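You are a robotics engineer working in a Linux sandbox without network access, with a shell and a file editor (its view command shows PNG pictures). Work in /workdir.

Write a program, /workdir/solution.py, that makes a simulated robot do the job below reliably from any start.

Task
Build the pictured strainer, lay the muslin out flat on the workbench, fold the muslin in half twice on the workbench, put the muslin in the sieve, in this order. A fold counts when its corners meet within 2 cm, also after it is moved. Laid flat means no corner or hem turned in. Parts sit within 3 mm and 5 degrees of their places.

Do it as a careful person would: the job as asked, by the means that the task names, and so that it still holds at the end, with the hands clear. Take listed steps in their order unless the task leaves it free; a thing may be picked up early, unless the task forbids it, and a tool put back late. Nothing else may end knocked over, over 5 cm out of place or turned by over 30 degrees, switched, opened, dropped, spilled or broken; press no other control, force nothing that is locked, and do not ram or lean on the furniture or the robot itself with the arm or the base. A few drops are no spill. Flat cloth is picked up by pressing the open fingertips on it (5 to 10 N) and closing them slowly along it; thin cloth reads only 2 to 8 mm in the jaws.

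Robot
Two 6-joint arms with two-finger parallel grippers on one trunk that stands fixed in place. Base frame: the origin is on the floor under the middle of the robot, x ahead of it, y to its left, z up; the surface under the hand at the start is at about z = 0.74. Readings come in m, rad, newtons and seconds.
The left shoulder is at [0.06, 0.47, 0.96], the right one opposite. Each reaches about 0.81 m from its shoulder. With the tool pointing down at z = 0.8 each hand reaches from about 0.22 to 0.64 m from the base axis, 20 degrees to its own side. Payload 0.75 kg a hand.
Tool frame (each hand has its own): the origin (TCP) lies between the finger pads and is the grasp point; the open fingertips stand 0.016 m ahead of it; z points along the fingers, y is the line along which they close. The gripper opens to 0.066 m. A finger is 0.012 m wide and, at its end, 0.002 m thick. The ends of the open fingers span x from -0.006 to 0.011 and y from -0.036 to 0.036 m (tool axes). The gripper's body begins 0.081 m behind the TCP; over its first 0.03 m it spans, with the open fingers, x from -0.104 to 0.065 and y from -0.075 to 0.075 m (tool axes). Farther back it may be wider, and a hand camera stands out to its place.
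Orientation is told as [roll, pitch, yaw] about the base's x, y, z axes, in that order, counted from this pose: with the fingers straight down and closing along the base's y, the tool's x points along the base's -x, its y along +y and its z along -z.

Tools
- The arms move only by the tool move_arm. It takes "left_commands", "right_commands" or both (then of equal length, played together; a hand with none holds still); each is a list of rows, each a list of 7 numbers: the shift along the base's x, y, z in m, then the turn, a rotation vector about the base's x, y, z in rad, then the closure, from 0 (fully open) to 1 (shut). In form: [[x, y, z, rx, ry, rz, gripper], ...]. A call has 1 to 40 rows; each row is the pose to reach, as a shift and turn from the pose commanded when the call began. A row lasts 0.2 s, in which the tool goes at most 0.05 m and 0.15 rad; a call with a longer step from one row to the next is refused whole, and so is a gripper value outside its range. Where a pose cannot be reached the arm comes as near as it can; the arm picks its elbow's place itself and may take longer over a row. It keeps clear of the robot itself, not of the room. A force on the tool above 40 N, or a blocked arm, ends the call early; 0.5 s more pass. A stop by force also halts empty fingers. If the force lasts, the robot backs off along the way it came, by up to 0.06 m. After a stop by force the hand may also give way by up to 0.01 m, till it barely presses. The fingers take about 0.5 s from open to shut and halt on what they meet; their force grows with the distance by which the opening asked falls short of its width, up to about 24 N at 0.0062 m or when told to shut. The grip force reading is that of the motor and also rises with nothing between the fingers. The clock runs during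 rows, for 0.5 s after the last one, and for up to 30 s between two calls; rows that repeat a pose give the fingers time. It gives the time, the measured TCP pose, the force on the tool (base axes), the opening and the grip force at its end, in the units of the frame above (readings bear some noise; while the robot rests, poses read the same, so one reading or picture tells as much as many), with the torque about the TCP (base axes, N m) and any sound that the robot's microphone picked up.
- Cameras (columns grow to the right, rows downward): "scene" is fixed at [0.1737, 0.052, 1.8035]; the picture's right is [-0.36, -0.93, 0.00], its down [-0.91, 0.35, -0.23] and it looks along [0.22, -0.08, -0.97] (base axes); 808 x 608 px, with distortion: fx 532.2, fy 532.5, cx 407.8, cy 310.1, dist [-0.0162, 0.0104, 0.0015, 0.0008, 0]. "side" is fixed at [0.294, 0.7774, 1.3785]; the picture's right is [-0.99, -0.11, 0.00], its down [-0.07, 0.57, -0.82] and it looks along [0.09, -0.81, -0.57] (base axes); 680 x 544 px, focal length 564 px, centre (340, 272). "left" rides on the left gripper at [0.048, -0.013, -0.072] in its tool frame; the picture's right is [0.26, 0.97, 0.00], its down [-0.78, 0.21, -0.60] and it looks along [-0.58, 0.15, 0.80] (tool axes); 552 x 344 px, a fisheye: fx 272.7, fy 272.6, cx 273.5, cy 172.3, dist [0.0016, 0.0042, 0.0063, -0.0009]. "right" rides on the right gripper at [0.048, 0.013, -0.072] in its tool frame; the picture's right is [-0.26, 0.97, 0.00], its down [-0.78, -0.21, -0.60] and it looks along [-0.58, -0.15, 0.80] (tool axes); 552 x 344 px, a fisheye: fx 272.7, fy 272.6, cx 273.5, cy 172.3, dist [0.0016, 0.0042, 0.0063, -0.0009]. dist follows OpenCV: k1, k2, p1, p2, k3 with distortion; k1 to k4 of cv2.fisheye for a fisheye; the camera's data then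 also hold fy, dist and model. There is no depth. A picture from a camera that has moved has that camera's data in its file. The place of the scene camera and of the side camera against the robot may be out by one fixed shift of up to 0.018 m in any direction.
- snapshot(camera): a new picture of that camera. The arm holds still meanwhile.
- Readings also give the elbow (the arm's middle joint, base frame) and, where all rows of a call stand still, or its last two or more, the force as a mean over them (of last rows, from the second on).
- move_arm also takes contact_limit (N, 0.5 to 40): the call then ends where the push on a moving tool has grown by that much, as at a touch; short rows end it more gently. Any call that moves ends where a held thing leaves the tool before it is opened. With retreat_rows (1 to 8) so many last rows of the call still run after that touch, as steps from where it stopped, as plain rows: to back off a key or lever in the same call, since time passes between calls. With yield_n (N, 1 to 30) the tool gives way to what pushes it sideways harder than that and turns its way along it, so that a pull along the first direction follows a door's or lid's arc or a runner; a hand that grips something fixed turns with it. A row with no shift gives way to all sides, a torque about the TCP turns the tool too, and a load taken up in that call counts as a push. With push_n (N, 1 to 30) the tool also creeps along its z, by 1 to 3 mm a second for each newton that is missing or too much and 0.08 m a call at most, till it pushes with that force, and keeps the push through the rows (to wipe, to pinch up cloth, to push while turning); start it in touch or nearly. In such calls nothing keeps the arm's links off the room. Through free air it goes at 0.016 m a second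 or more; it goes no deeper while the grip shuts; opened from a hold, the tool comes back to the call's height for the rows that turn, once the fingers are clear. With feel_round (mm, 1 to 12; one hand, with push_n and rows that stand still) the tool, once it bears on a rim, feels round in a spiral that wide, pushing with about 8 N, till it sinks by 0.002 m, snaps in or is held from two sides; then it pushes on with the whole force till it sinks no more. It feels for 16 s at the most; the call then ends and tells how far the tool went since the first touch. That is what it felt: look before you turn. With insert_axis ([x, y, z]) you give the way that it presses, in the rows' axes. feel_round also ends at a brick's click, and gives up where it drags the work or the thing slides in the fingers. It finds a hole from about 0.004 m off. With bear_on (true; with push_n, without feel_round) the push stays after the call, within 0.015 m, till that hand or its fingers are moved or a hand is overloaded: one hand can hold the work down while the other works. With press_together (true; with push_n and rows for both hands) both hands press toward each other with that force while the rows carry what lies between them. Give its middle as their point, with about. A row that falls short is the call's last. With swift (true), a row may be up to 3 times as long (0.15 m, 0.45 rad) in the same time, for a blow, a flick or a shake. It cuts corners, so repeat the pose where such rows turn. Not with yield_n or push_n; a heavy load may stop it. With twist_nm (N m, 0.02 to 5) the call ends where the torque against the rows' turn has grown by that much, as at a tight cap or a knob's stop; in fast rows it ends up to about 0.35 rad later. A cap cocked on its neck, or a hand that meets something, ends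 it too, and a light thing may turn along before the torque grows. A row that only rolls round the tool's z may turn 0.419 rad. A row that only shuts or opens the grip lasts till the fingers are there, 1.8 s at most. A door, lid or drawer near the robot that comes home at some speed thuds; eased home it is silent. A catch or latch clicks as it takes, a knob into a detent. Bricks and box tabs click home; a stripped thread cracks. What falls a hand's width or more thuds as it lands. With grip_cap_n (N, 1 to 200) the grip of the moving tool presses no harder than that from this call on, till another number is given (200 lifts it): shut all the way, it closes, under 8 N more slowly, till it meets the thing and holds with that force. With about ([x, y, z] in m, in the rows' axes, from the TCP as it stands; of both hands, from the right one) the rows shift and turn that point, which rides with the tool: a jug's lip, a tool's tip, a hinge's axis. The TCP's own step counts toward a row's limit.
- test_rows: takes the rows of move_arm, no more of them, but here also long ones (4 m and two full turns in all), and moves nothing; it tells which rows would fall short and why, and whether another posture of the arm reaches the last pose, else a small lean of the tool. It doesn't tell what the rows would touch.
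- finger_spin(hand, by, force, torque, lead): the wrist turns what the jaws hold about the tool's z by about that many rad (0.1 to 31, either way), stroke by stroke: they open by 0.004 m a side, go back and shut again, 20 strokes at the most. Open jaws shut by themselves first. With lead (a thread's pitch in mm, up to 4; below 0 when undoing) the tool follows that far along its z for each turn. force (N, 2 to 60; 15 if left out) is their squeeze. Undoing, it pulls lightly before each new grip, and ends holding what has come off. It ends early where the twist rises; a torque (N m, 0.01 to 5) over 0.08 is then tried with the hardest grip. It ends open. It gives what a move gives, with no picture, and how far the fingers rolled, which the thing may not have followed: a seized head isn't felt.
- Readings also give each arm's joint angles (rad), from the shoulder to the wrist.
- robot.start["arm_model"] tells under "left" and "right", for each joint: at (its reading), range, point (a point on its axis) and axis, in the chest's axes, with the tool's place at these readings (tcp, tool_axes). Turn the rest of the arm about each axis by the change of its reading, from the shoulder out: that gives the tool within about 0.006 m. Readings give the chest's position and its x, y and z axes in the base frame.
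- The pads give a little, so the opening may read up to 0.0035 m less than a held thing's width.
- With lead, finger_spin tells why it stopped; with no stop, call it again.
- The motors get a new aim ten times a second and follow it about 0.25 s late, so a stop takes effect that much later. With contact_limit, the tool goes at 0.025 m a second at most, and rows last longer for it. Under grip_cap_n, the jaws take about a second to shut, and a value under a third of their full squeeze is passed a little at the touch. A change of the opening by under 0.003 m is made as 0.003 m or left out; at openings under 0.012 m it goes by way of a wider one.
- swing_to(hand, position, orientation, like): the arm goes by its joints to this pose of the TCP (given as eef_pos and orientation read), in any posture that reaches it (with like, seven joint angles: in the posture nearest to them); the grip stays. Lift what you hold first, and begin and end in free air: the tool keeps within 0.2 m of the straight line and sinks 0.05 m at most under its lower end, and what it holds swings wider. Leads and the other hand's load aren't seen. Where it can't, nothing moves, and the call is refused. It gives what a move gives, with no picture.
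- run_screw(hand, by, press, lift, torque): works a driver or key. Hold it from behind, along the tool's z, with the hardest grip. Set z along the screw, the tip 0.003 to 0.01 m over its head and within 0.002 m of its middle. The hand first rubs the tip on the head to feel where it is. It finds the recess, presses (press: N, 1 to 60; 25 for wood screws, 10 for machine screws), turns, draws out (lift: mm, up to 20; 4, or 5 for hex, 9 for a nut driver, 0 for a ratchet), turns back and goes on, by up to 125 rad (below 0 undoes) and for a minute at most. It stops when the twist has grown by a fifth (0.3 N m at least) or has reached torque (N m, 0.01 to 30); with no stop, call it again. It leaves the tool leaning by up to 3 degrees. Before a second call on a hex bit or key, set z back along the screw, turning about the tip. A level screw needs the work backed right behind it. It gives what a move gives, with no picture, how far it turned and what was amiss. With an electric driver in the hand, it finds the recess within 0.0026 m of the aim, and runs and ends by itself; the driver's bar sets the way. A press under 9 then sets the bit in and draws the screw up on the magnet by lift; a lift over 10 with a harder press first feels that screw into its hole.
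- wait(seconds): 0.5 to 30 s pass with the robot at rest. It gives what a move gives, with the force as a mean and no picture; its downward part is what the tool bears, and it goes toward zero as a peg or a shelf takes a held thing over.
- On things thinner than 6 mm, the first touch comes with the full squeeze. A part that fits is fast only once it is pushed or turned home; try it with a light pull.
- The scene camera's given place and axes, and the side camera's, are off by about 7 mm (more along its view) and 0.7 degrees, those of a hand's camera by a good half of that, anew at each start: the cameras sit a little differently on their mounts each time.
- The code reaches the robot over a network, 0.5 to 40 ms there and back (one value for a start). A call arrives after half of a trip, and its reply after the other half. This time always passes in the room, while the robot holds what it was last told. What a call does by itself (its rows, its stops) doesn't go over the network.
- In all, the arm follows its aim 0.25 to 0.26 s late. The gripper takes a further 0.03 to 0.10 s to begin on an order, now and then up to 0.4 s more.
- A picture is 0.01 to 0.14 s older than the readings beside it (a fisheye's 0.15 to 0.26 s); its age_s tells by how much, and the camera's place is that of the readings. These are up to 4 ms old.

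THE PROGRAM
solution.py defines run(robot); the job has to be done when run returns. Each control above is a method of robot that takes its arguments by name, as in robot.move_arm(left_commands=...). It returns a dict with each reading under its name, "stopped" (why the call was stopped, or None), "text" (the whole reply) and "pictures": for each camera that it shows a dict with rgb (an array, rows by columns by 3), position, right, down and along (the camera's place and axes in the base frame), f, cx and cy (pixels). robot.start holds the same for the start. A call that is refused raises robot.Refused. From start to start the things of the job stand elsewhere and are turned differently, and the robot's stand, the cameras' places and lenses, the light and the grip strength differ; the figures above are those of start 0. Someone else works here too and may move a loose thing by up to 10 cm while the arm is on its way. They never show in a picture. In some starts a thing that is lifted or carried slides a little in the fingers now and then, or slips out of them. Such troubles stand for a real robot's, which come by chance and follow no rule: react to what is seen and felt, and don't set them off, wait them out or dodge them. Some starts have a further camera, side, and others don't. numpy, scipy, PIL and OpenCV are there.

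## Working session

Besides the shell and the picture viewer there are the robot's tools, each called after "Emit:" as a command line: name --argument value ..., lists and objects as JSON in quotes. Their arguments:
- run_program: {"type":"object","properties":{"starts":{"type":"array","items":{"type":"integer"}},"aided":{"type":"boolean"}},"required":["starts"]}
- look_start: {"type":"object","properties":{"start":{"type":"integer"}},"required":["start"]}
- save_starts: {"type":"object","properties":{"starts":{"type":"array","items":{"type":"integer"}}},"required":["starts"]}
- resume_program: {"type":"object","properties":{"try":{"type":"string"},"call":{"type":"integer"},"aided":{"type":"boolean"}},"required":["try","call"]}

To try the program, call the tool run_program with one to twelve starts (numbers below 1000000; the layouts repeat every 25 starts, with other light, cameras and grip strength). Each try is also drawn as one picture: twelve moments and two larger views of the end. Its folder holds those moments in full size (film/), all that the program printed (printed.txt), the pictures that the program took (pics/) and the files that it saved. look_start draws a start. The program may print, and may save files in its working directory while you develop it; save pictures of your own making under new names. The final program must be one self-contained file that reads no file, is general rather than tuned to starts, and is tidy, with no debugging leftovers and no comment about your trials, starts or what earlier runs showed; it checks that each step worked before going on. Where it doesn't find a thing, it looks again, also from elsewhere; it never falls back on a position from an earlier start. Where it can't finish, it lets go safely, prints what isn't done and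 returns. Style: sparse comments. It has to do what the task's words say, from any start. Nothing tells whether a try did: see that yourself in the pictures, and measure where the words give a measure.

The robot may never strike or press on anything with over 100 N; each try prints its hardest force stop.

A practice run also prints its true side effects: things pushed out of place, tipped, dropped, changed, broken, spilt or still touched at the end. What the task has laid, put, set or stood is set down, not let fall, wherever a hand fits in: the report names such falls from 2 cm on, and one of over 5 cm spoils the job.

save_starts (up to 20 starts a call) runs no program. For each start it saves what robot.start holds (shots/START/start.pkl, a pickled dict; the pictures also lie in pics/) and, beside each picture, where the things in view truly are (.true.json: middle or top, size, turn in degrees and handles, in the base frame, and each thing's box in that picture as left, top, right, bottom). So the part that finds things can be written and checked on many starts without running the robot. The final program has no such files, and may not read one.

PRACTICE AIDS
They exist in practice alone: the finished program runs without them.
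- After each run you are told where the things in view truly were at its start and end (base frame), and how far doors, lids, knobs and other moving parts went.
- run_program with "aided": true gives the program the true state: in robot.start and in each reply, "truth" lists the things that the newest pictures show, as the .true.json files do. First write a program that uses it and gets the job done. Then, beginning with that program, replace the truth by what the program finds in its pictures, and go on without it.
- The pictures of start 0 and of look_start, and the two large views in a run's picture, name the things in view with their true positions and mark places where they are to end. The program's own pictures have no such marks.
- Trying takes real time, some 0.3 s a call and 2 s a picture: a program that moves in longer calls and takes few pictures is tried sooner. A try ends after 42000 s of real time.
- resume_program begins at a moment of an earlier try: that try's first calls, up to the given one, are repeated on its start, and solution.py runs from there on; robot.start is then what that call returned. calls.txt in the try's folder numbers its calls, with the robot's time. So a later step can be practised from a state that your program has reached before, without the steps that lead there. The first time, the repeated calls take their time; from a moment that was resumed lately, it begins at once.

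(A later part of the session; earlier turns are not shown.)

```bash
cd /workdir && wc -l src/*.py
```

```text
   306 src/arm.py
    62 src/arm0.py
   161 src/base.py
   406 src/build.py
   124 src/calib.py
   154 src/cloth.py
   159 src/dev.py
   177 src/edges.py
    34 src/exp1.py
    33 src/exp10.py
    16 src/exp11.py
    67 src/exp12.py
    31 src/exp13.py
    25 src/exp14.py
    68 src/exp15.py
    85 src/exp16.py
     5 src/exp17.py
    26 src/exp18.py
    27 src/exp19.py
    24 src/exp2.py
    16 src/exp20.py
    14 src/exp21.py
    30 src/exp22.py
    13 src/exp23.py
    27 src/exp24.py
    34 src/exp25.py
    10 src/exp26.py
    31 src/exp27.py
    26 src/exp28.py
    14 src/exp29.py
    18 src/exp3.py
    16 src/exp4.py
    13 src/exp5.py
    20 src/exp6.py
     9 src/exp7.py
    67 src/exp8.py
    37 src/exp9.py
   600 src/fold.py
   464 src/fold_gather.py
   192 src/fold_old.py
   521 src/fold_roll.py
    54 src/job.py
   192 src/parts.py
   172 src/reach.py
  4580 total
```

```bash
cd /workdir && cat src/fold.py
```

```text
class Slip(Exception):
    pass


class Pinch:
    """Where the fingertips press, counted from the hem inward; how much lower the outer one stands; the force; the inner one's share of the closing."""

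    def __init__(self, outer, inner, lower, force=7.0, share=0.0):
        self.inner, self.gap, self.rock, self.force, self.share = inner, inner - outer, -lower / (inner - outer), force, share


AT_HEM = [Pinch(-0.006, 0.024, 0.0006), Pinch(-0.007, 0.028, 0.0013), Pinch(-0.009, 0.038, 0.002)]
TOP_LAYER = [Pinch(0.01, depth, 0.0, 7.0, 0.5) for depth in (0.038, 0.044, 0.054)]
BOTH_LAYERS = [Pinch(-0.004, depth, 0.0003, 12.0) for depth in (0.034, 0.042)]
WIPES = [Pinch(depth - 0.064, depth, -0.004, 5.0) for depth in (0.08, 0.058)]


class Grip:
    """How a hand pinched the cloth: where, its lean, and its closing line's skew to the normal of the held edge."""

    def __init__(self, arm, T, p, e, normal):
        (yaw, tilt), bearing = yaw_and_tilt(T), arm.bearing(p)
        self.p, self.e, self.normal = p, e, normal
        self.skew = wrap(heading(e) - heading(normal))
        self.yaw, self.lean, self.rock = bearing + wrap(yaw - bearing) - self.skew, tilt @ toward(yaw), tilt @ toward(yaw + np.pi / 2)

    def face(self, normal):
        self.yaw, self.normal = self.yaw + wrap(heading(normal) - heading(self.normal)), normal

    def attitude(self, way=None):
        """Yaw and tilt that leave the cloth untwisted while it hangs, or while it runs from the fingers along a way."""
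        if way is None:
            return self.yaw, self.lean * toward(self.yaw) + np.clip(self.skew, -1.2, 1.2) * turned(self.normal, np.pi / 2)
        skew = self.skew * np.sign(way @ self.normal)
        self.e = turned(way, np.clip(skew, -0.5, 0.5))
        return self.yaw + skew, turned(np.array([self.lean, self.rock]), self.yaw + skew)


class Scoop:
    """The left hand slanting along the bench's edge, so that its lower finger can dip beside it and pass under jutting cloth."""
    JUT, BITE, DROOP, STACK = 0.023, 0.02, 0.009, 0.019
    FINGER = np.array([[x * (0.0065 + 0.42 * back), y * (0.002 + 0.28 * back), -back] for x in (-1, 1) for y in (0, 1) for back in np.arange(0, 0.06, 0.002)])

    def __init__(self, ahead, yaw, slant, roll):
        R = spin(2, yaw) @ spin(1, roll) @ rot([-slant, 0, 0]) @ DOWN
        finger, slope = self.FINGER @ R.T, abs(R[1, 1] / R[2, 1])
        self.R, self.dip = spin(2, heading(ahead)) @ R, min(GAPE * abs(R[2, 1]) - self.STACK, self.DROOP + slope * self.BITE)
        self.out, self.under = finger[finger[:, 2] < self.dip, 0].max() + 0.002, (self.dip - self.DROOP) / slope
        self.cost = max(self.out, 0.009) - 0.7 * self.under + 0.01 * (roll + abs(yaw - 0.55) - slant)
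        self.angles = np.round([yaw, slant, roll], 2)

    def pose(self, xy, height, opening=GAPE):
        """The hand's pose with its lower fingertip at a place."""
        return frame(self.R, at(xy, BENCH + height) - self.R @ [0, opening / 2, TIP])


class Bench:
    """The free part of the bench: finds the muslin on it, and pinches, leads, drags and smooths it."""
    NEAR, FAR, EDGE, END = -0.232, 0.17, -0.12, -0.55
    BRINK, THICK = -0.239, 0.028

    def __init__(self, job):
        self.job, self.rig = job, job.rig
        self.left, self.right = job.rig.arms
        self.bench = job.board @ inv(BOARD_FROM_STAND)
        self.ahead, self.leftward = self.bench[:2, 0], self.bench[:2, 1]
        self.plan = Plan(self.bench[:2, 3] + [-0.34, -0.66], self.bench[:2, 3] + [0.28, -0.02], 0.001)
        u, w = self.local(self.plan.grid()).transpose(2, 0, 1)
        self.zone = (u > self.NEAR) & (u < self.FAR) & (w < self.EDGE) & (w > self.END)
        self.hands = Hands(self.rig, self.obstacles())
        self.home, self.grips = self.choose_home(), {}

    def world(self, uw):
        return apply(self.bench, at(uw, 0.0))[..., :2]

    def local(self, xy):
        return apply(inv(self.bench), at(xy, 0.0))[..., :2]

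    def strainer(self):
        tall = SEAT - BOARD + SIEVE_TALL
        points = [square(SIEVE, z, STEP, n=16).points for z in (tall, tall - 0.024, tall - 0.048, 0.02)]
        points += [[[a * 0.1, b * 0.1, z] for a, b in CORNERS for z in np.arange(0.03, 0.11, 0.015)]]
        return apply(self.job.stand, np.vstack(points))

    def obstacles(self):
        around = [np.linspace([self.NEAR, self.END, 0.045], [self.FAR, self.END, 0.045], 30), np.linspace([-0.18, -0.06, 0.012], [-0.18, 0.18, 0.012], 16)]
        around += [np.linspace([self.FAR + 0.02 + 0.3 * z, self.END, z], [self.FAR + 0.02 + 0.3 * z, 0.1, z], 40) for z in (0.05, 0.12, 0.19, 0.26)]
        return np.vstack([self.strainer(), apply(self.bench, np.vstack(around))])

    def choose_home(self):
        """Where the muslin's near left corner is to lie, so that both hands get to their places and the scene camera sees all of it."""
        u, w = np.meshgrid(np.arange(self.NEAR + 0.016, -0.16, 0.004), np.arange(self.END + SIDE + 0.04, self.EDGE - 0.02, 0.004))
        A = self.world(np.stack([u, w], -1).reshape(-1, 2))
        needs = (self.left, 0, 0.68), (self.left, SIDE * self.ahead, 0.775), (self.right, SIDE * self.ahead, 0.69)
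        spare = np.min([reach - norm(A + d - arm.shoulder[:2]) for arm, d, reach in needs], 0)
        eye, top = self.rig.scene_pose[:3, 3], self.strainer()
        shadow = self.local(eye + (top - eye) * (BENCH - eye[2]) / (top - eye)[:, 2:])[:, 1].min()
        return A[np.argmax(np.minimum(spare, 0) - 0.1 * norm(A - self.world([-0.19, -0.18])) - np.maximum(0.25 - A[:, 0], 0)
                           - 0.3 * np.clip(w.ravel() + 0.015 - shadow, 0, 0.03))]

    def follow_strainer(self):
        sieve, seen = find_sieve(self.rig.look(None, 'strainer'), SEAT)
        print('strainer', round(seen, 2), mm(self.local(sieve[:2, 3])), round(np.degrees(flat(sieve)[2] - flat(self.bench)[2])))
        if seen > 0.4:
            self.job.stand = level(flat(sieve), BOARD)
            self.hands.obstacles = self.obstacles()

    def make_room(self):
        """Pushes the strainer a little back on its board, by the socket of its near right leg, if the left hand has to lean past it."""
        arm, stand = self.right, self.job.stand
        way = unit(stand[:3, 0] + stand[:3, 1])
        length = min((0.048 - self.local(stand[:2, 3])[0]) / (way[:2] @ self.ahead), 0.1)
        if length > 0.015 and norm(self.home + 0.15 * self.ahead - self.left.shoulder[:2]) > 0.685:
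            socket = apply(stand, [-SOCKET, -SOCKET, 0.02]) - 0.0135 * way
            path = [arm.hold(socket + d * way + z * UP, lean=lean) for d, z, lean in ((-0.06, 0.22, 0.3), (-0.04, 0.12, 0.97), (-0.02, 0.03, 0.97), (-0.012, 0, 0.97))]
            self.rig.go(arm, *path, grip=1 - 0.02 / GAPE)
            self.rig.go(arm, arm.hold(socket + length * way, lean=0.97), step=0.006, gain=0)
            self.rig.go(arm, *path[::-1], self.job.rest(arm))
            self.follow_strainer()
            self.home = self.choose_home()

    def silhouette(self, view, height):
        clear = creamy(view) * (1 - cover(view, self.strainer()))
        mask = largest((self.plan.draw(view, BENCH + height, clear) > 0.5) & self.zone)
        bare = self.plan.draw(view, BENCH + height, green(view))
        return Patch(self.plan, mask, np.maximum(bare, ~self.zone)) if mask is not None and mask.sum() > 2000 else None

    def see(self, tag='', height=0.003):
        """The muslin from the scene camera, or from the right hand's if something hides a part of it."""
        patch = self.silhouette(self.rig.look(None, tag), height)
        if patch is None or np.sum(~patch.free) > 30:
            middle = self.home + SIDE / 2 * (self.ahead - self.leftward)
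            self.rig.go(self.right, peer(self.right, at(middle - 0.1 * toward(self.right.bearing(middle)), BENCH + 0.47), at(middle, BENCH)), step=0.048, grip=0.0)
            patch = self.silhouette(self.rig.look(self.right, 'overview'), height) or patch
        if patch is None:
            raise Failure('the muslin is not on the free part of the bench')
        return patch

    def close_up(self, arm, xy, tag='above'):
        view, plan = self.rig.look(arm, tag), Plan(xy - 0.06, xy + 0.06, 0.0005)
        cloth, bare = (plan.draw(view, BENCH + 0.002, layer * (1 - fingers(view))) for layer in (creamy(view), green(view)))
        mask = largest(cloth > 0.5)
        return Patch(plan, mask, bare) if mask is not None and mask.sum() > 400 else None

    def wish(self, arm, xy, height, yaw=None, lean=0.25, **options):
        """Fingertips over a place, leaning a little away from the other hand."""
        yaw = arm.bearing(xy) if yaw is None else yaw
        return Wish(at(xy, BENCH + height), yaw, lean * np.cos(yaw - self.facing(arm, xy)) * toward(yaw), **options)

    def facing(self, arm, xy):
        return heading(toward(arm.bearing(xy)) - 0.5 * arm.side * self.leftward)

    def visit(self, poses, height=0.07, **options):
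        """Takes empty hands to poses, over the top of whatever is in the way."""
        routes = {}
        for arm, T in poses.items():
            a, b = arm.tip, tip_of(T)
            path = self.local(a + np.linspace(0, 1, 20)[:, None] * (b - a))
            z = BENCH + (0.22 if np.any((path[:, 1] > -0.15) & (path[:, 0] > -0.2)) else height) * (norm((b - a)[:2]) > 0.06)
            routes[arm] = [at(a, max(a[2], z)), at(b, max(b[2], z))], T
        return self.hands.travel(routes, 0.048, **options)

    def withdraw(self, *arms):
        spots = {self.left: self.world([-0.25, 0.11]), self.right: self.world([-0.15, -0.58])}
        poses = self.hands.stances({arm: self.wish(arm, spots[arm], 0.25) for arm in arms or self.rig.arms})
        self.visit(poses, 0.1, grip=0.2)
        for arm, T in poses.items():
            if not arm.synced:
                self.rig.swing(arm, T)

    def aim(self, T, corner, depth):
        """T shifted to where the inner finger is to press near a corner, and the closing line into the cloth."""
        e = T[:2, 1] * np.sign(T[:2, 1] @ corner.inward + 1e-9)
        return shifted(T, at(corner.p + depth * unit(corner.inward + e) - tip_of(T)[:2], 0.0)), at(e, 0.0)

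    def grasps(self, corners, how):
        def work(T, corner):
            T, e = self.aim(T, corner, depth)
            return [shifted(rocked(T, e, how.rock), -d * e) for d in (how.gap / 2, how.share * how.gap)]

        wishes, depth = {}, how.inner
        for arm, c in corners.items():
            turn = np.clip(c.slant, -0.7, 0.7)
            p, facing = c.p + 0.7 * depth * turned(c.inward, turn / 2), self.facing(arm, c.p)
            yaw = facing + wrap(heading(c.inward) + turn - np.pi / 2 - facing, np.pi)
            wishes[arm] = self.wish(arm, p, 0, yaw, 0.0, level=True, turns=(-1.05 - turn, 1.05 - turn), flip=True, work=lambda T, c=c: work(T, c))
        return {arm: self.aim(T, corners[arm], depth) for arm, T in self.hands.stances(wishes, True).items()}

    def can_pinch(self, corners, how=AT_HEM[0]):
        try:
            return bool(self.grasps(corners, how))
        except Failure:
            return False

    def stroke(self, grasps, how, gaps, lift):
        """Presses the fingertips down while they shut or open through these gaps, one of them staying where it is."""
        gaps = np.r_[[gaps[0]] * 2, gaps, [gaps[-1]] * 3]
        poses = {arm: [shifted(rocked(T, e, how.rock), (g / 2 + how.share * (how.gap - g)) * (how.rock * UP - e)) for g in gaps] for arm, (T, e) in grasps.items()}
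        self.rig.move({arm: [shifted(way[0], z * UP) for z in (0.02, 0.005)] for arm, way in poses.items()}, 0.02, grip=1 - gaps[0] / GAPE)
        push = np.r_[0, 0.5, np.ones(len(gaps) - 3), 0.3][:, None] * -how.force * UP
        self.rig.play(poses, {arm: 1 - gaps / GAPE for arm in poses}, {arm: push for arm in poses}, dogged=True)
        self.rig.move({arm: [shifted(way[-1], lift * UP)] for arm, way in poses.items()}, 0.014, dogged=True, gain=0)

    def pinch(self, corners, how, box):
        """Finds each corner again from close by and pinches it; gives the corners as found."""
        grasps, found = self.grasps(corners, how), {}
        self.visit({arm: shifted(T, 0.03 * UP - 0.02 * at(T[:2, 2], 0.0) - 0.7 * how.inner * e) for arm, (T, e) in grasps.items()}, grip=0.2)
        for arm, corner in corners.items():
            near = self.close_up(arm, corner.p + 0.02 * corner.inward)
            found[arm] = near.confirm(corner) if near else corner
            T, e = grasps[arm] = self.aim(grasps[arm][0], found[arm], how.inner)
            offset = near.align(box, 0.012)[0] - box[0] if near and box is not None else 0
            self.grips[arm] = Grip(arm, T, tip_of(T)[:2] - offset, e[:2], turned(corner.inward, corner.slant))
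        self.stroke(grasps, how, np.linspace(how.gap, 0, 7), 0.016)
        dev_pinch(self, grasps, how)
        return found

    def holds(self, arm):
        return arm.grip == 1 and arm.width > DEV['thin']

    def take(self, corners, ways, box=None):
        for how in ways:
            if self.can_pinch(corners, how):
                corners = {arm: c for arm, c in self.pinch(corners, how, box).items() if not self.holds(arm)}
                if not corners:
                    return
                self.release(*corners)
        raise Slip

    def release(self, *arms):
        """Opens the hands away from the cloth, so that its tips fall outward."""
        plans = {}
        for arm in arms:
            outward, slant = at(unit(arm.pose[:2, 1]), 0.0) * -np.sign(arm.pose[:2, 1] @ self.grips[arm].e), abs(arm.pose[2, 1])
            track = np.array([(4, 0), (8, 0), (8, 0), (12, 10), (15, 40)]) + slant * np.array([(0, 5), (0, 10), (15, 12), (20, 0), (20, 0)])
            plans[arm] = [shifted(arm.pose, d * outward + z * UP) for d, z in track / 1000]
        self.rig.play(plans, {arm: [1 - 0.024 / GAPE] * 5 for arm in arms}, gain=0, dogged=True)

    def slide(self, places, gap=0.064, turn=0.0):
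        """Presses the right hand's fingertips on the cloth and slides it over the bench through some places, turning evenly on the way."""
        arm, start = self.right, places[0]
        steps = np.vstack([start] + [np.linspace(a, b, int(norm(b - a) / 0.013) + 2) for a, b in zip(places, places[1:])] + [places[-1]] * 2)
        moves = np.diff(steps, axis=0, prepend=[start])
        turns = turn * np.cumsum(norm(moves)) / (norm(moves).sum() + 1e-6)

        def way(T):
            return [level([*p, a]) @ level([*-start, 0]) @ T for p, a in zip(steps, turns)]

        T = self.hands.stances({arm: self.wish(arm, start, 0.001, heading(self.ahead) + 0.3 - turn, 0.0, level=True, turns=(-0.6, 1.2), work=lambda T: way(T)[::-2])})[arm]
        self.visit({arm: shifted(T, 0.04 * UP)}, grip=1 - gap / GAPE)
        self.rig.go(arm, shifted(T, 0.002 * UP), step=0.015)
        self.rig.play({arm: way(T)}, forces={arm: [-2 * UP, *at(150 * moves[1:-1], -5.0), -UP]}, dogged=True)
        if turn:
            self.rig.play({arm: [shifted(way(T)[-1], at(np.clip(places[-1] - arm.tip[:2], -0.01, 0.01), 0.0))] * 2}, forces={arm: [-4 * UP, -UP]}, dogged=True)
< truncated lines 257-371 >
...elf.slide([start, start + shift + 0.003 * unit(shift)])

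    def iron(self, patch, box, depth):
        """Lets so much of the cloth hang over the bench's edge and draws it home by its far hem; that undoes tucks and pleats."""
        normal = unit((box[2:] - box[:2]).mean(0))
        hem, shift = patch.tip(box[2:].mean(0), -normal).p, self.way_home(box)
        (u, w), aside = self.local(hem), shift @ self.leftward * self.leftward
        first = aside + min(self.BRINK + SIDE - 0.045 - u, 0) * self.ahead
        if norm(first) > 0.02:
            self.slide([patch.middle + 0.03 * unit(first), patch.middle + 0.03 * unit(first) + first])
        start = hem - 0.035 * normal + first * (norm(first) > 0.02)
        end = hem - 0.035 * normal + aside + (box[2:].mean(0) - hem + shift) @ self.ahead * self.ahead
        out = self.world([min(self.BRINK + SIDE - 0.035 - depth, self.local(start)[0]), self.local(end)[1]])
        self.slide([start, out, out, end])

    def edge_from_home(self, patch, box, hand):
        """The corners at the ends of the near or of the left side, if the hands can pinch them."""
        tips = patch.tips(box)
        corners = self.pair(tips[0], tips[hand], hand)
        return corners if self.local(np.array([tips[0].p, tips[hand].p]))[:, 0].min() > self.NEAR + 0.004 and self.can_pinch(corners) else None

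    def flatten(self, first=(1, AT_HEM)):
        """Works on the muslin until it lies flat; gives its near corners and its box."""
        spreads = itertools.chain([first], itertools.cycle([(-1, TOP_LAYER), (-1, TOP_LAYER), (0, TOP_LAYER), (1, AT_HEM)]))
        irons, slides, relays = 2, 0, 0
        for _ in range(60):
            patch = self.see('state')
            box, share = patch.square(self.leftward - self.ahead), patch.area / SIDE ** 2
            faults = np.maximum(patch.flaws(box) - 0.005, [patch.bluntness(tip) for tip in patch.tips(box)])
            dev_state(self, patch, box, faults)
            near, left = (share > 0.62 and self.edge_from_home(patch, box, hand) for hand in (1, -1))
            smooth = share > 0.9 and faults.max() < min(0.01 + 0.002 * relays, 0.018)
            if near and smooth:
                return near, box
            edge = relays % 5 < 4 and (relays % 2 and near or left or near)
            try:
                if share > 0.55 and irons < 2 and faults[:2].max() > 0.007 + 0.012 * irons:
                    irons += 1
                    self.iron(patch, box, min(0.04 + 1.3 * faults[:2].max(), 0.125))
                elif share > 0.62 and slides < 2 and not (near and (smooth or left)):
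                    slides += 1 + bool(edge and not smooth)
                    self.bring_home(box)
                else:
                    irons, slides, relays = 0, 0, relays + (share > 0.62)
                    if edge:
                        print('  relay', 'A' if edge is near else 'B')
                        self.take_edge(edge)
                        self.lay()
                    else:
                        self.spread(*((1, AT_HEM) if share > 0.62 else next(spreads)))
            except Slip:
                print('  SLIP')
            self.put_down()
        raise Failure('the muslin does not lie flat')

    def land(self, box, spots, along, height, track=((0.04, 0.036), (0.012, 0.01), (0, 0))):
        """Sets the held edge down on the lower layer; spots are its places on that layer's box, which the hands' cameras follow."""
        shifts = {arm: np.zeros(2) for arm in spots}
        for d, h in track:
            self.draw({arm: at(p + shifts[arm], height) for arm, p in spots.items()}, along, [(d, h)], along, 0.01 + 0.4 * d)
            for arm, p in spots.items():
                near = self.close_up(arm, p + shifts[arm], 'land')
                if near:
                    shifts[arm] = near.align(box + shifts[arm], 0.015)[0] - box[0]
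            print('  land', *[mm(s @ self.bench[:2, :2]) for s in shifts.values()])

    def first_fold(self, corners, box):
        """Lifts the near edge, lays the lower half of the cloth down and the upper half back on it."""
        self.take_edge(corners, box)
        along, normal, width, length = *unit(box[[1, 3]] - box[0]), *norm(box[[1, 3]] - box[0])
        places = {arm: at(self.home - (grip.p - box[0]) @ along * self.leftward, (box[3] - grip.p) @ normal) for arm, grip in self.grips.items()}
        for _ in range(3):
            self.drape(places)
            hem = self.home + np.array([[0, 0], [width, 0], [width, 0.1], [0, 0.1]]) @ [-self.leftward, self.ahead]
            patch = self.silhouette(self.rig.look(None, 'half'), 0.003)
            hem = patch.align(hem, 0.04, 0.04, (3, 0, 1)) if patch else hem
            flaws = patch.flaws(hem + [[0], [0], [0.1], [0.1]] * unit(hem[3] - hem[0]), 0.07)[:2] if patch else np.zeros(2)
            dev_half(self, hem, flaws)
            if flaws.max() < 0.014:
                break
        axes = unit(hem[[1, 3]] - hem[0])
        spots = {arm: hem[0] + [(self.home - p[:2]) @ self.leftward + 0.001, length - p[2] - 0.01] @ axes for arm, p in places.items()}
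        self.land(hem, spots, axes[1], 0.012)
        dev_held(self)
        self.release(self.left, self.right)
        dev_tips(self, 'raw1')
        self.withdraw()

    def folded(self, width):
        """The cloth's silhouette and box, if it lies folded to this width."""
        patch = self.see('folded', 0.005)
        box = patch.quad(self.leftward - self.ahead)
        misfit = norm(np.roll(box, -1, 0) - box) - [width, SIDE / 2] * 2
        print('  folded', mm(misfit), mm(patch.flaws(box)), mm([patch.bluntness(tip) for tip in patch.tips(box)]))
        if np.abs(misfit).max() > 0.025:
            raise Slip
        return patch, box

    def second_fold(self):
        """Lays the right end of the strip over on its left end; gives the place of the lower corners."""
        arm = self.right
        for ways in (BOTH_LAYERS, BOTH_LAYERS[1:], BOTH_LAYERS[1:]):
            patch, box = self.folded(SIDE)
            along, normal = unit(box[1] - box[0]), turned(unit(box[2] - box[1]), np.pi / 2)
            self.take({arm: patch.tip(box[1] + DEV['aside'] * unit(box[2] - box[1]), normal)}, ways, box)
            p = self.grips[arm].p
            self.draw({arm: at(p, 0.0)}, -along, DEV['track'], along, 0.015)
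            view = self.rig.look(None, 'half')
            end = view.project(at(box[1] + np.mgrid[0.01:0.04:0.002, 0.005:0.08:0.002].T @ unit(box[[0, 2]] - box[1]), BENCH + 0.002))
            print('  left behind', round(sample(creamy(view), end).mean(), 2), round(sample(green(view), end).mean(), 2))
            if sample(creamy(view) - green(view), end).mean() < 0.1:
                break
            self.draw({arm: at(p, 0.0)}, -along, [(0.1, 0.042), (0.05, 0.048), (0, 0.012)], along, 0.015)
            self.put_down()
        else:
            raise Slip
        spot = ((box[1] - p) @ along + DEV['short2']) * along + cross(along, p - box[1]) * unit(box[3] - box[0])
        seen, stub = self.silhouette(view, 0.003), box[[0, 0, 3, 3]] + [[0], [0.1], [0.1], [0]] * along
        stub = seen.align(stub, 0.025, 0.04, (2, 3, 0)) if seen else stub
        print('  stub', mm(self.local(stub[0]) - self.local(box[0])))
        self.land(stub, {arm: stub[0] + spot}, along, 0.02, ((0.04, 0.016), (0.012, 0.014), (0, 0.012), (0, 0)))
        dev_tips(self, 'held2')
        self.release(arm)
        self.rig.look(arm, 'released')
        dev_tips(self, 'raw2')
        self.wipe(Corner(stub[0] + 0.008 * unit(stub[3] - stub[0]), turned(along, 0.45)))
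        self.withdraw(arm)
        return stub[0]

    def wipe(self, corner):
        """Pins the cloth with one finger and strokes it toward a corner with the other."""
        for how in WIPES * self.can_pinch({self.right: corner}, WIPES[-1]):
            grasps = self.grasps({self.right: corner}, how)
            self.visit({arm: shifted(T, 0.045 * UP) for arm, (T, e) in grasps.items()}, grip=0.8)
            self.stroke(grasps, how, np.linspace(0.013, how.gap, 7), 0.045)
            self.rig.look(self.right, 'wiped')
            dev_tips(self, 'wiped')

    def plan_scoop(self, w):
        """The best way to scoop under a hem that crosses the bench's edge at w."""
        arm, angles = self.left, np.mgrid[-0.2:0.71:0.05, 0.5:1.01:0.1, 0:0.51:0.035].reshape(3, -1).T
        for scoop in sorted((Scoop(self.ahead, *a) for a in angles), key=lambda scoop: scoop.cost):
            outer, inner, last = self.world([[self.BRINK - scoop.out - 0.003, w + d] for d in (0.016, -0.026)] + [[self.BRINK, w - 0.03]])
            poses = [scoop.pose(outer, 0.02), scoop.pose(outer, -scoop.dip), scoop.pose(inner, -scoop.dip), scoop.pose(last, 0.004, 0)]
            body = np.vstack([apply(T, HAND_CORNERS[16:]) for T in poses])
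            if (body[:, 0].min() > 0.145 and np.all((body[:, 2] > BENCH + 0.011) | (self.local(body)[:, 0] < self.BRINK - 0.008))
                    and all(arm.reaches(T, 0.01) and np.isfinite(arm.awkward(T[None, :3, :3], T[None, :3, 3])) and gap_to(T, self.hands.obstacles) > 0.002 for T in poses)
                    and self.rig.allows(arm, [shifted(poses[0], 0.2 * UP), *poses[1:]])):
                print('  stance', scoop.angles, mm([scoop.out, scoop.dip, scoop.under]))
                return scoop
        raise Failure('there is no room to pick the folded muslin up')

    def see_brink(self, w):
        """Where the left hand's camera has a hem that crosses the bench's edge near w."""
        view = self.rig.look(self.left, 'brink')
        eye, (u, v) = at(self.local(view.eye), view.eye[2] - BENCH), np.mgrid[-0.045:0.025:0.0005, 0.03:-0.06:-0.0005]
        pixels = view.project(at(self.world(np.stack([self.BRINK + u, w + v], -1)), BENCH + 0.001))
        cloth, bare = (sample(np.float32(layer), pixels) for layer in (creamy(view), green(view)))
        hem = np.argmax(np.cumsum(0.5 - cloth[88:108].mean(0)))
        beside = bare[:, max(hem - 30, 0):max(hem - 6, 1)] > 0.5
        if not 8 < hem < 130 or beside.mean() < 0.1:
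            raise Slip
        under = self.BRINK + u[np.argmax(np.cumsum(0.5 - beside.mean(1))), 0]
        brink = eye[0] + (under - eye[0]) * (1 + self.THICK / eye[2])
        print('  brink', mm([brink - self.BRINK, v[0, hem]]), '#', view.number)
        return np.array([brink, w + v[0, hem]])

    def jut(self, box, tip, goal):
        """Slides the packet till its loose corners jut over the bench's edge, pressing so far off its middle that they come to lead."""
        share = (tip - box[0]) @ inv(box[[1, 3]] - box[0])
        for _ in range(4):
            along, normal = unit(box[[1, 3]] - box[0])
            lever = (0.27 * norm(box[2] - box[0])) ** 2 / min((goal - tip) @ normal, -0.005)
            aside = np.clip(lever * wrap(DEV['slant'] + heading(-self.leftward) - heading(along)), -0.03, 0.03)
            start = box[:2].mean(0) + 0.05 * normal + aside * along
            end = goal + turned(start - tip, aside / lever)
            self.slide([start, end], 0.045, aside / lever + 1e-6)
            self.withdraw(self.right)
            patch, box = self.silhouette(self.rig.look(None, 'jut'), 0.005), end + turned(box - start, aside / lever)
            for reach in (0.025, 0.01) if patch else ():
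                box = patch.align(box, reach, 0.1, (1, 2, 3))
            tip = box[0] + share @ (box[[1, 3]] - box[0])
            dev_jut(self, tip, goal, box)
            if np.all(np.abs(self.local(tip) - self.local(goal)) < [0.004, 0.01]):
                return box, tip
        raise Slip

    def scoop(self, tip):
        """Takes the four loose corners by their faces, with one finger passing under them all."""
        arm, w = self.left, min(self.local(self.home)[1], self.EDGE - 0.03)
        scoop, (patch, box) = self.plan_scoop(w), self.folded(SIDE / 2)
        box, tip = self.jut(patch.align(box, 0.01, 0.1, (1, 2, 3)), tip, self.world([self.BRINK - DEV['jut'], w]))
        self.visit({arm: scoop.pose(self.world([self.BRINK - 0.012, w + 0.016]), 0.025)}, grip=0.0)
        spot, out, dip, under = self.see_brink(w), scoop.out, scoop.dip, scoop.under
        track = [(out, -0.012, h, GAPE) for h in (0.005, -0.01, -dip, -dip)] + [(out, d, -dip, GAPE) for d in np.linspace(-0.003, under, 3)]
        track += [(out, under, h, GAPE - 0.9 * (h + dip)) for h in np.linspace(-dip, 0.002, 5)]
        track += [(out + t * (0.002 - out), under + t * (scoop.BITE + 0.003 - under), 0.003, 0.034) for t in (0.5, 1)]
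        track += [(*track[-1][:2], 0.005, gap) for gap in (0.027, 0.02, 0.013, 0.006, 0, 0, 0)]
        poses = [scoop.pose(self.world(spot - [u, d]), h, gap) for u, d, h, gap in track]
        self.rig.play({arm: poses[:4]}, gain=0, dogged=True)
        dev_low(self, spot)
        self.rig.play({arm: poses[4:7]}, gain=0, dogged=True)
        dev_low(self, spot)
        self.rig.play({arm: poses[7:14]}, {arm: [1 - row[3] / GAPE for row in track[7:14]]}, gain=0, dogged=True)
        dev_low(self, spot)
        self.rig.play({arm: poses[14:]}, {arm: [1 - row[3] / GAPE for row in track[14:]]}, gain=0, dogged=True)
        dev_scooped(self)
        if arm.width < DEV['thin']:
            raise Slip
        self.grips[arm] = Grip(arm, arm.pose, arm.tip[:2], -unit(arm.pose[:2, 1]), unit(box[2] - box[0]))

    def carry(self):
        """Lifts the packet by its loose corners and lays it in the sieve, with the hand slanting as it did when it took them."""
        arm, length, mesh = self.left, SIDE / np.sqrt(2) - 0.028, SEAT + MESH - BENCH
        way = unit(self.ahead - self.leftward)
        way = max(unit(np.array(CORNERS) @ self.job.stand[:2, :2].T), key=lambda d: d @ way)
        self.draw({arm: at(arm.tip, 0.0)}, way, [(0.025, 0.05), (0.05, 0.12), (0.06, length), (0.03, mesh + length + 0.06)], None, 0.025)
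        dev_tips(self, 'up')
        self.grips[arm].face(way)
        end = at(self.job.stand[:2, 3] - (length / 2 - 0.026) * way - 0.006 * turned(way, np.pi / 2) - 0.01 * self.leftward, mesh)
        self.draw({arm: end}, way, [(length + 0.012, length + 0.06), (length + 0.012, length + 0.02)])
        side(self.rig, 'hang')
        self.draw({arm: end}, way, [(length + 0.008, length), (length - 0.02, length - 0.012), (0.35 * length, 0.5 * length), (0.008, 0.035)], way, 0.02)
        e, down = at(-unit(arm.pose[:2, 1]), 0.0), end + (BENCH + 0.01) * UP - arm.tip
        T = shifted(rocked(arm.pose, e, np.arcsin(-arm.pose[2, 1]) - DEV['rock']), down)
        self.rig.go(arm, T, step=0.012)
        self.rig.look(arm, 'laid')
        dev_tips(self, 'down')
        track = np.array([(0, 0), (0, 0), (10, 2), (22, 8), (32, 18), (36, 50)]) / 1000
        self.rig.play({arm: [shifted(T, h * UP - d * e - 0.01 * T[:3, 1]) for d, h in track]}, {arm: [1 - 0.02 / GAPE] * len(track)}, gain=0, dogged=True)
```

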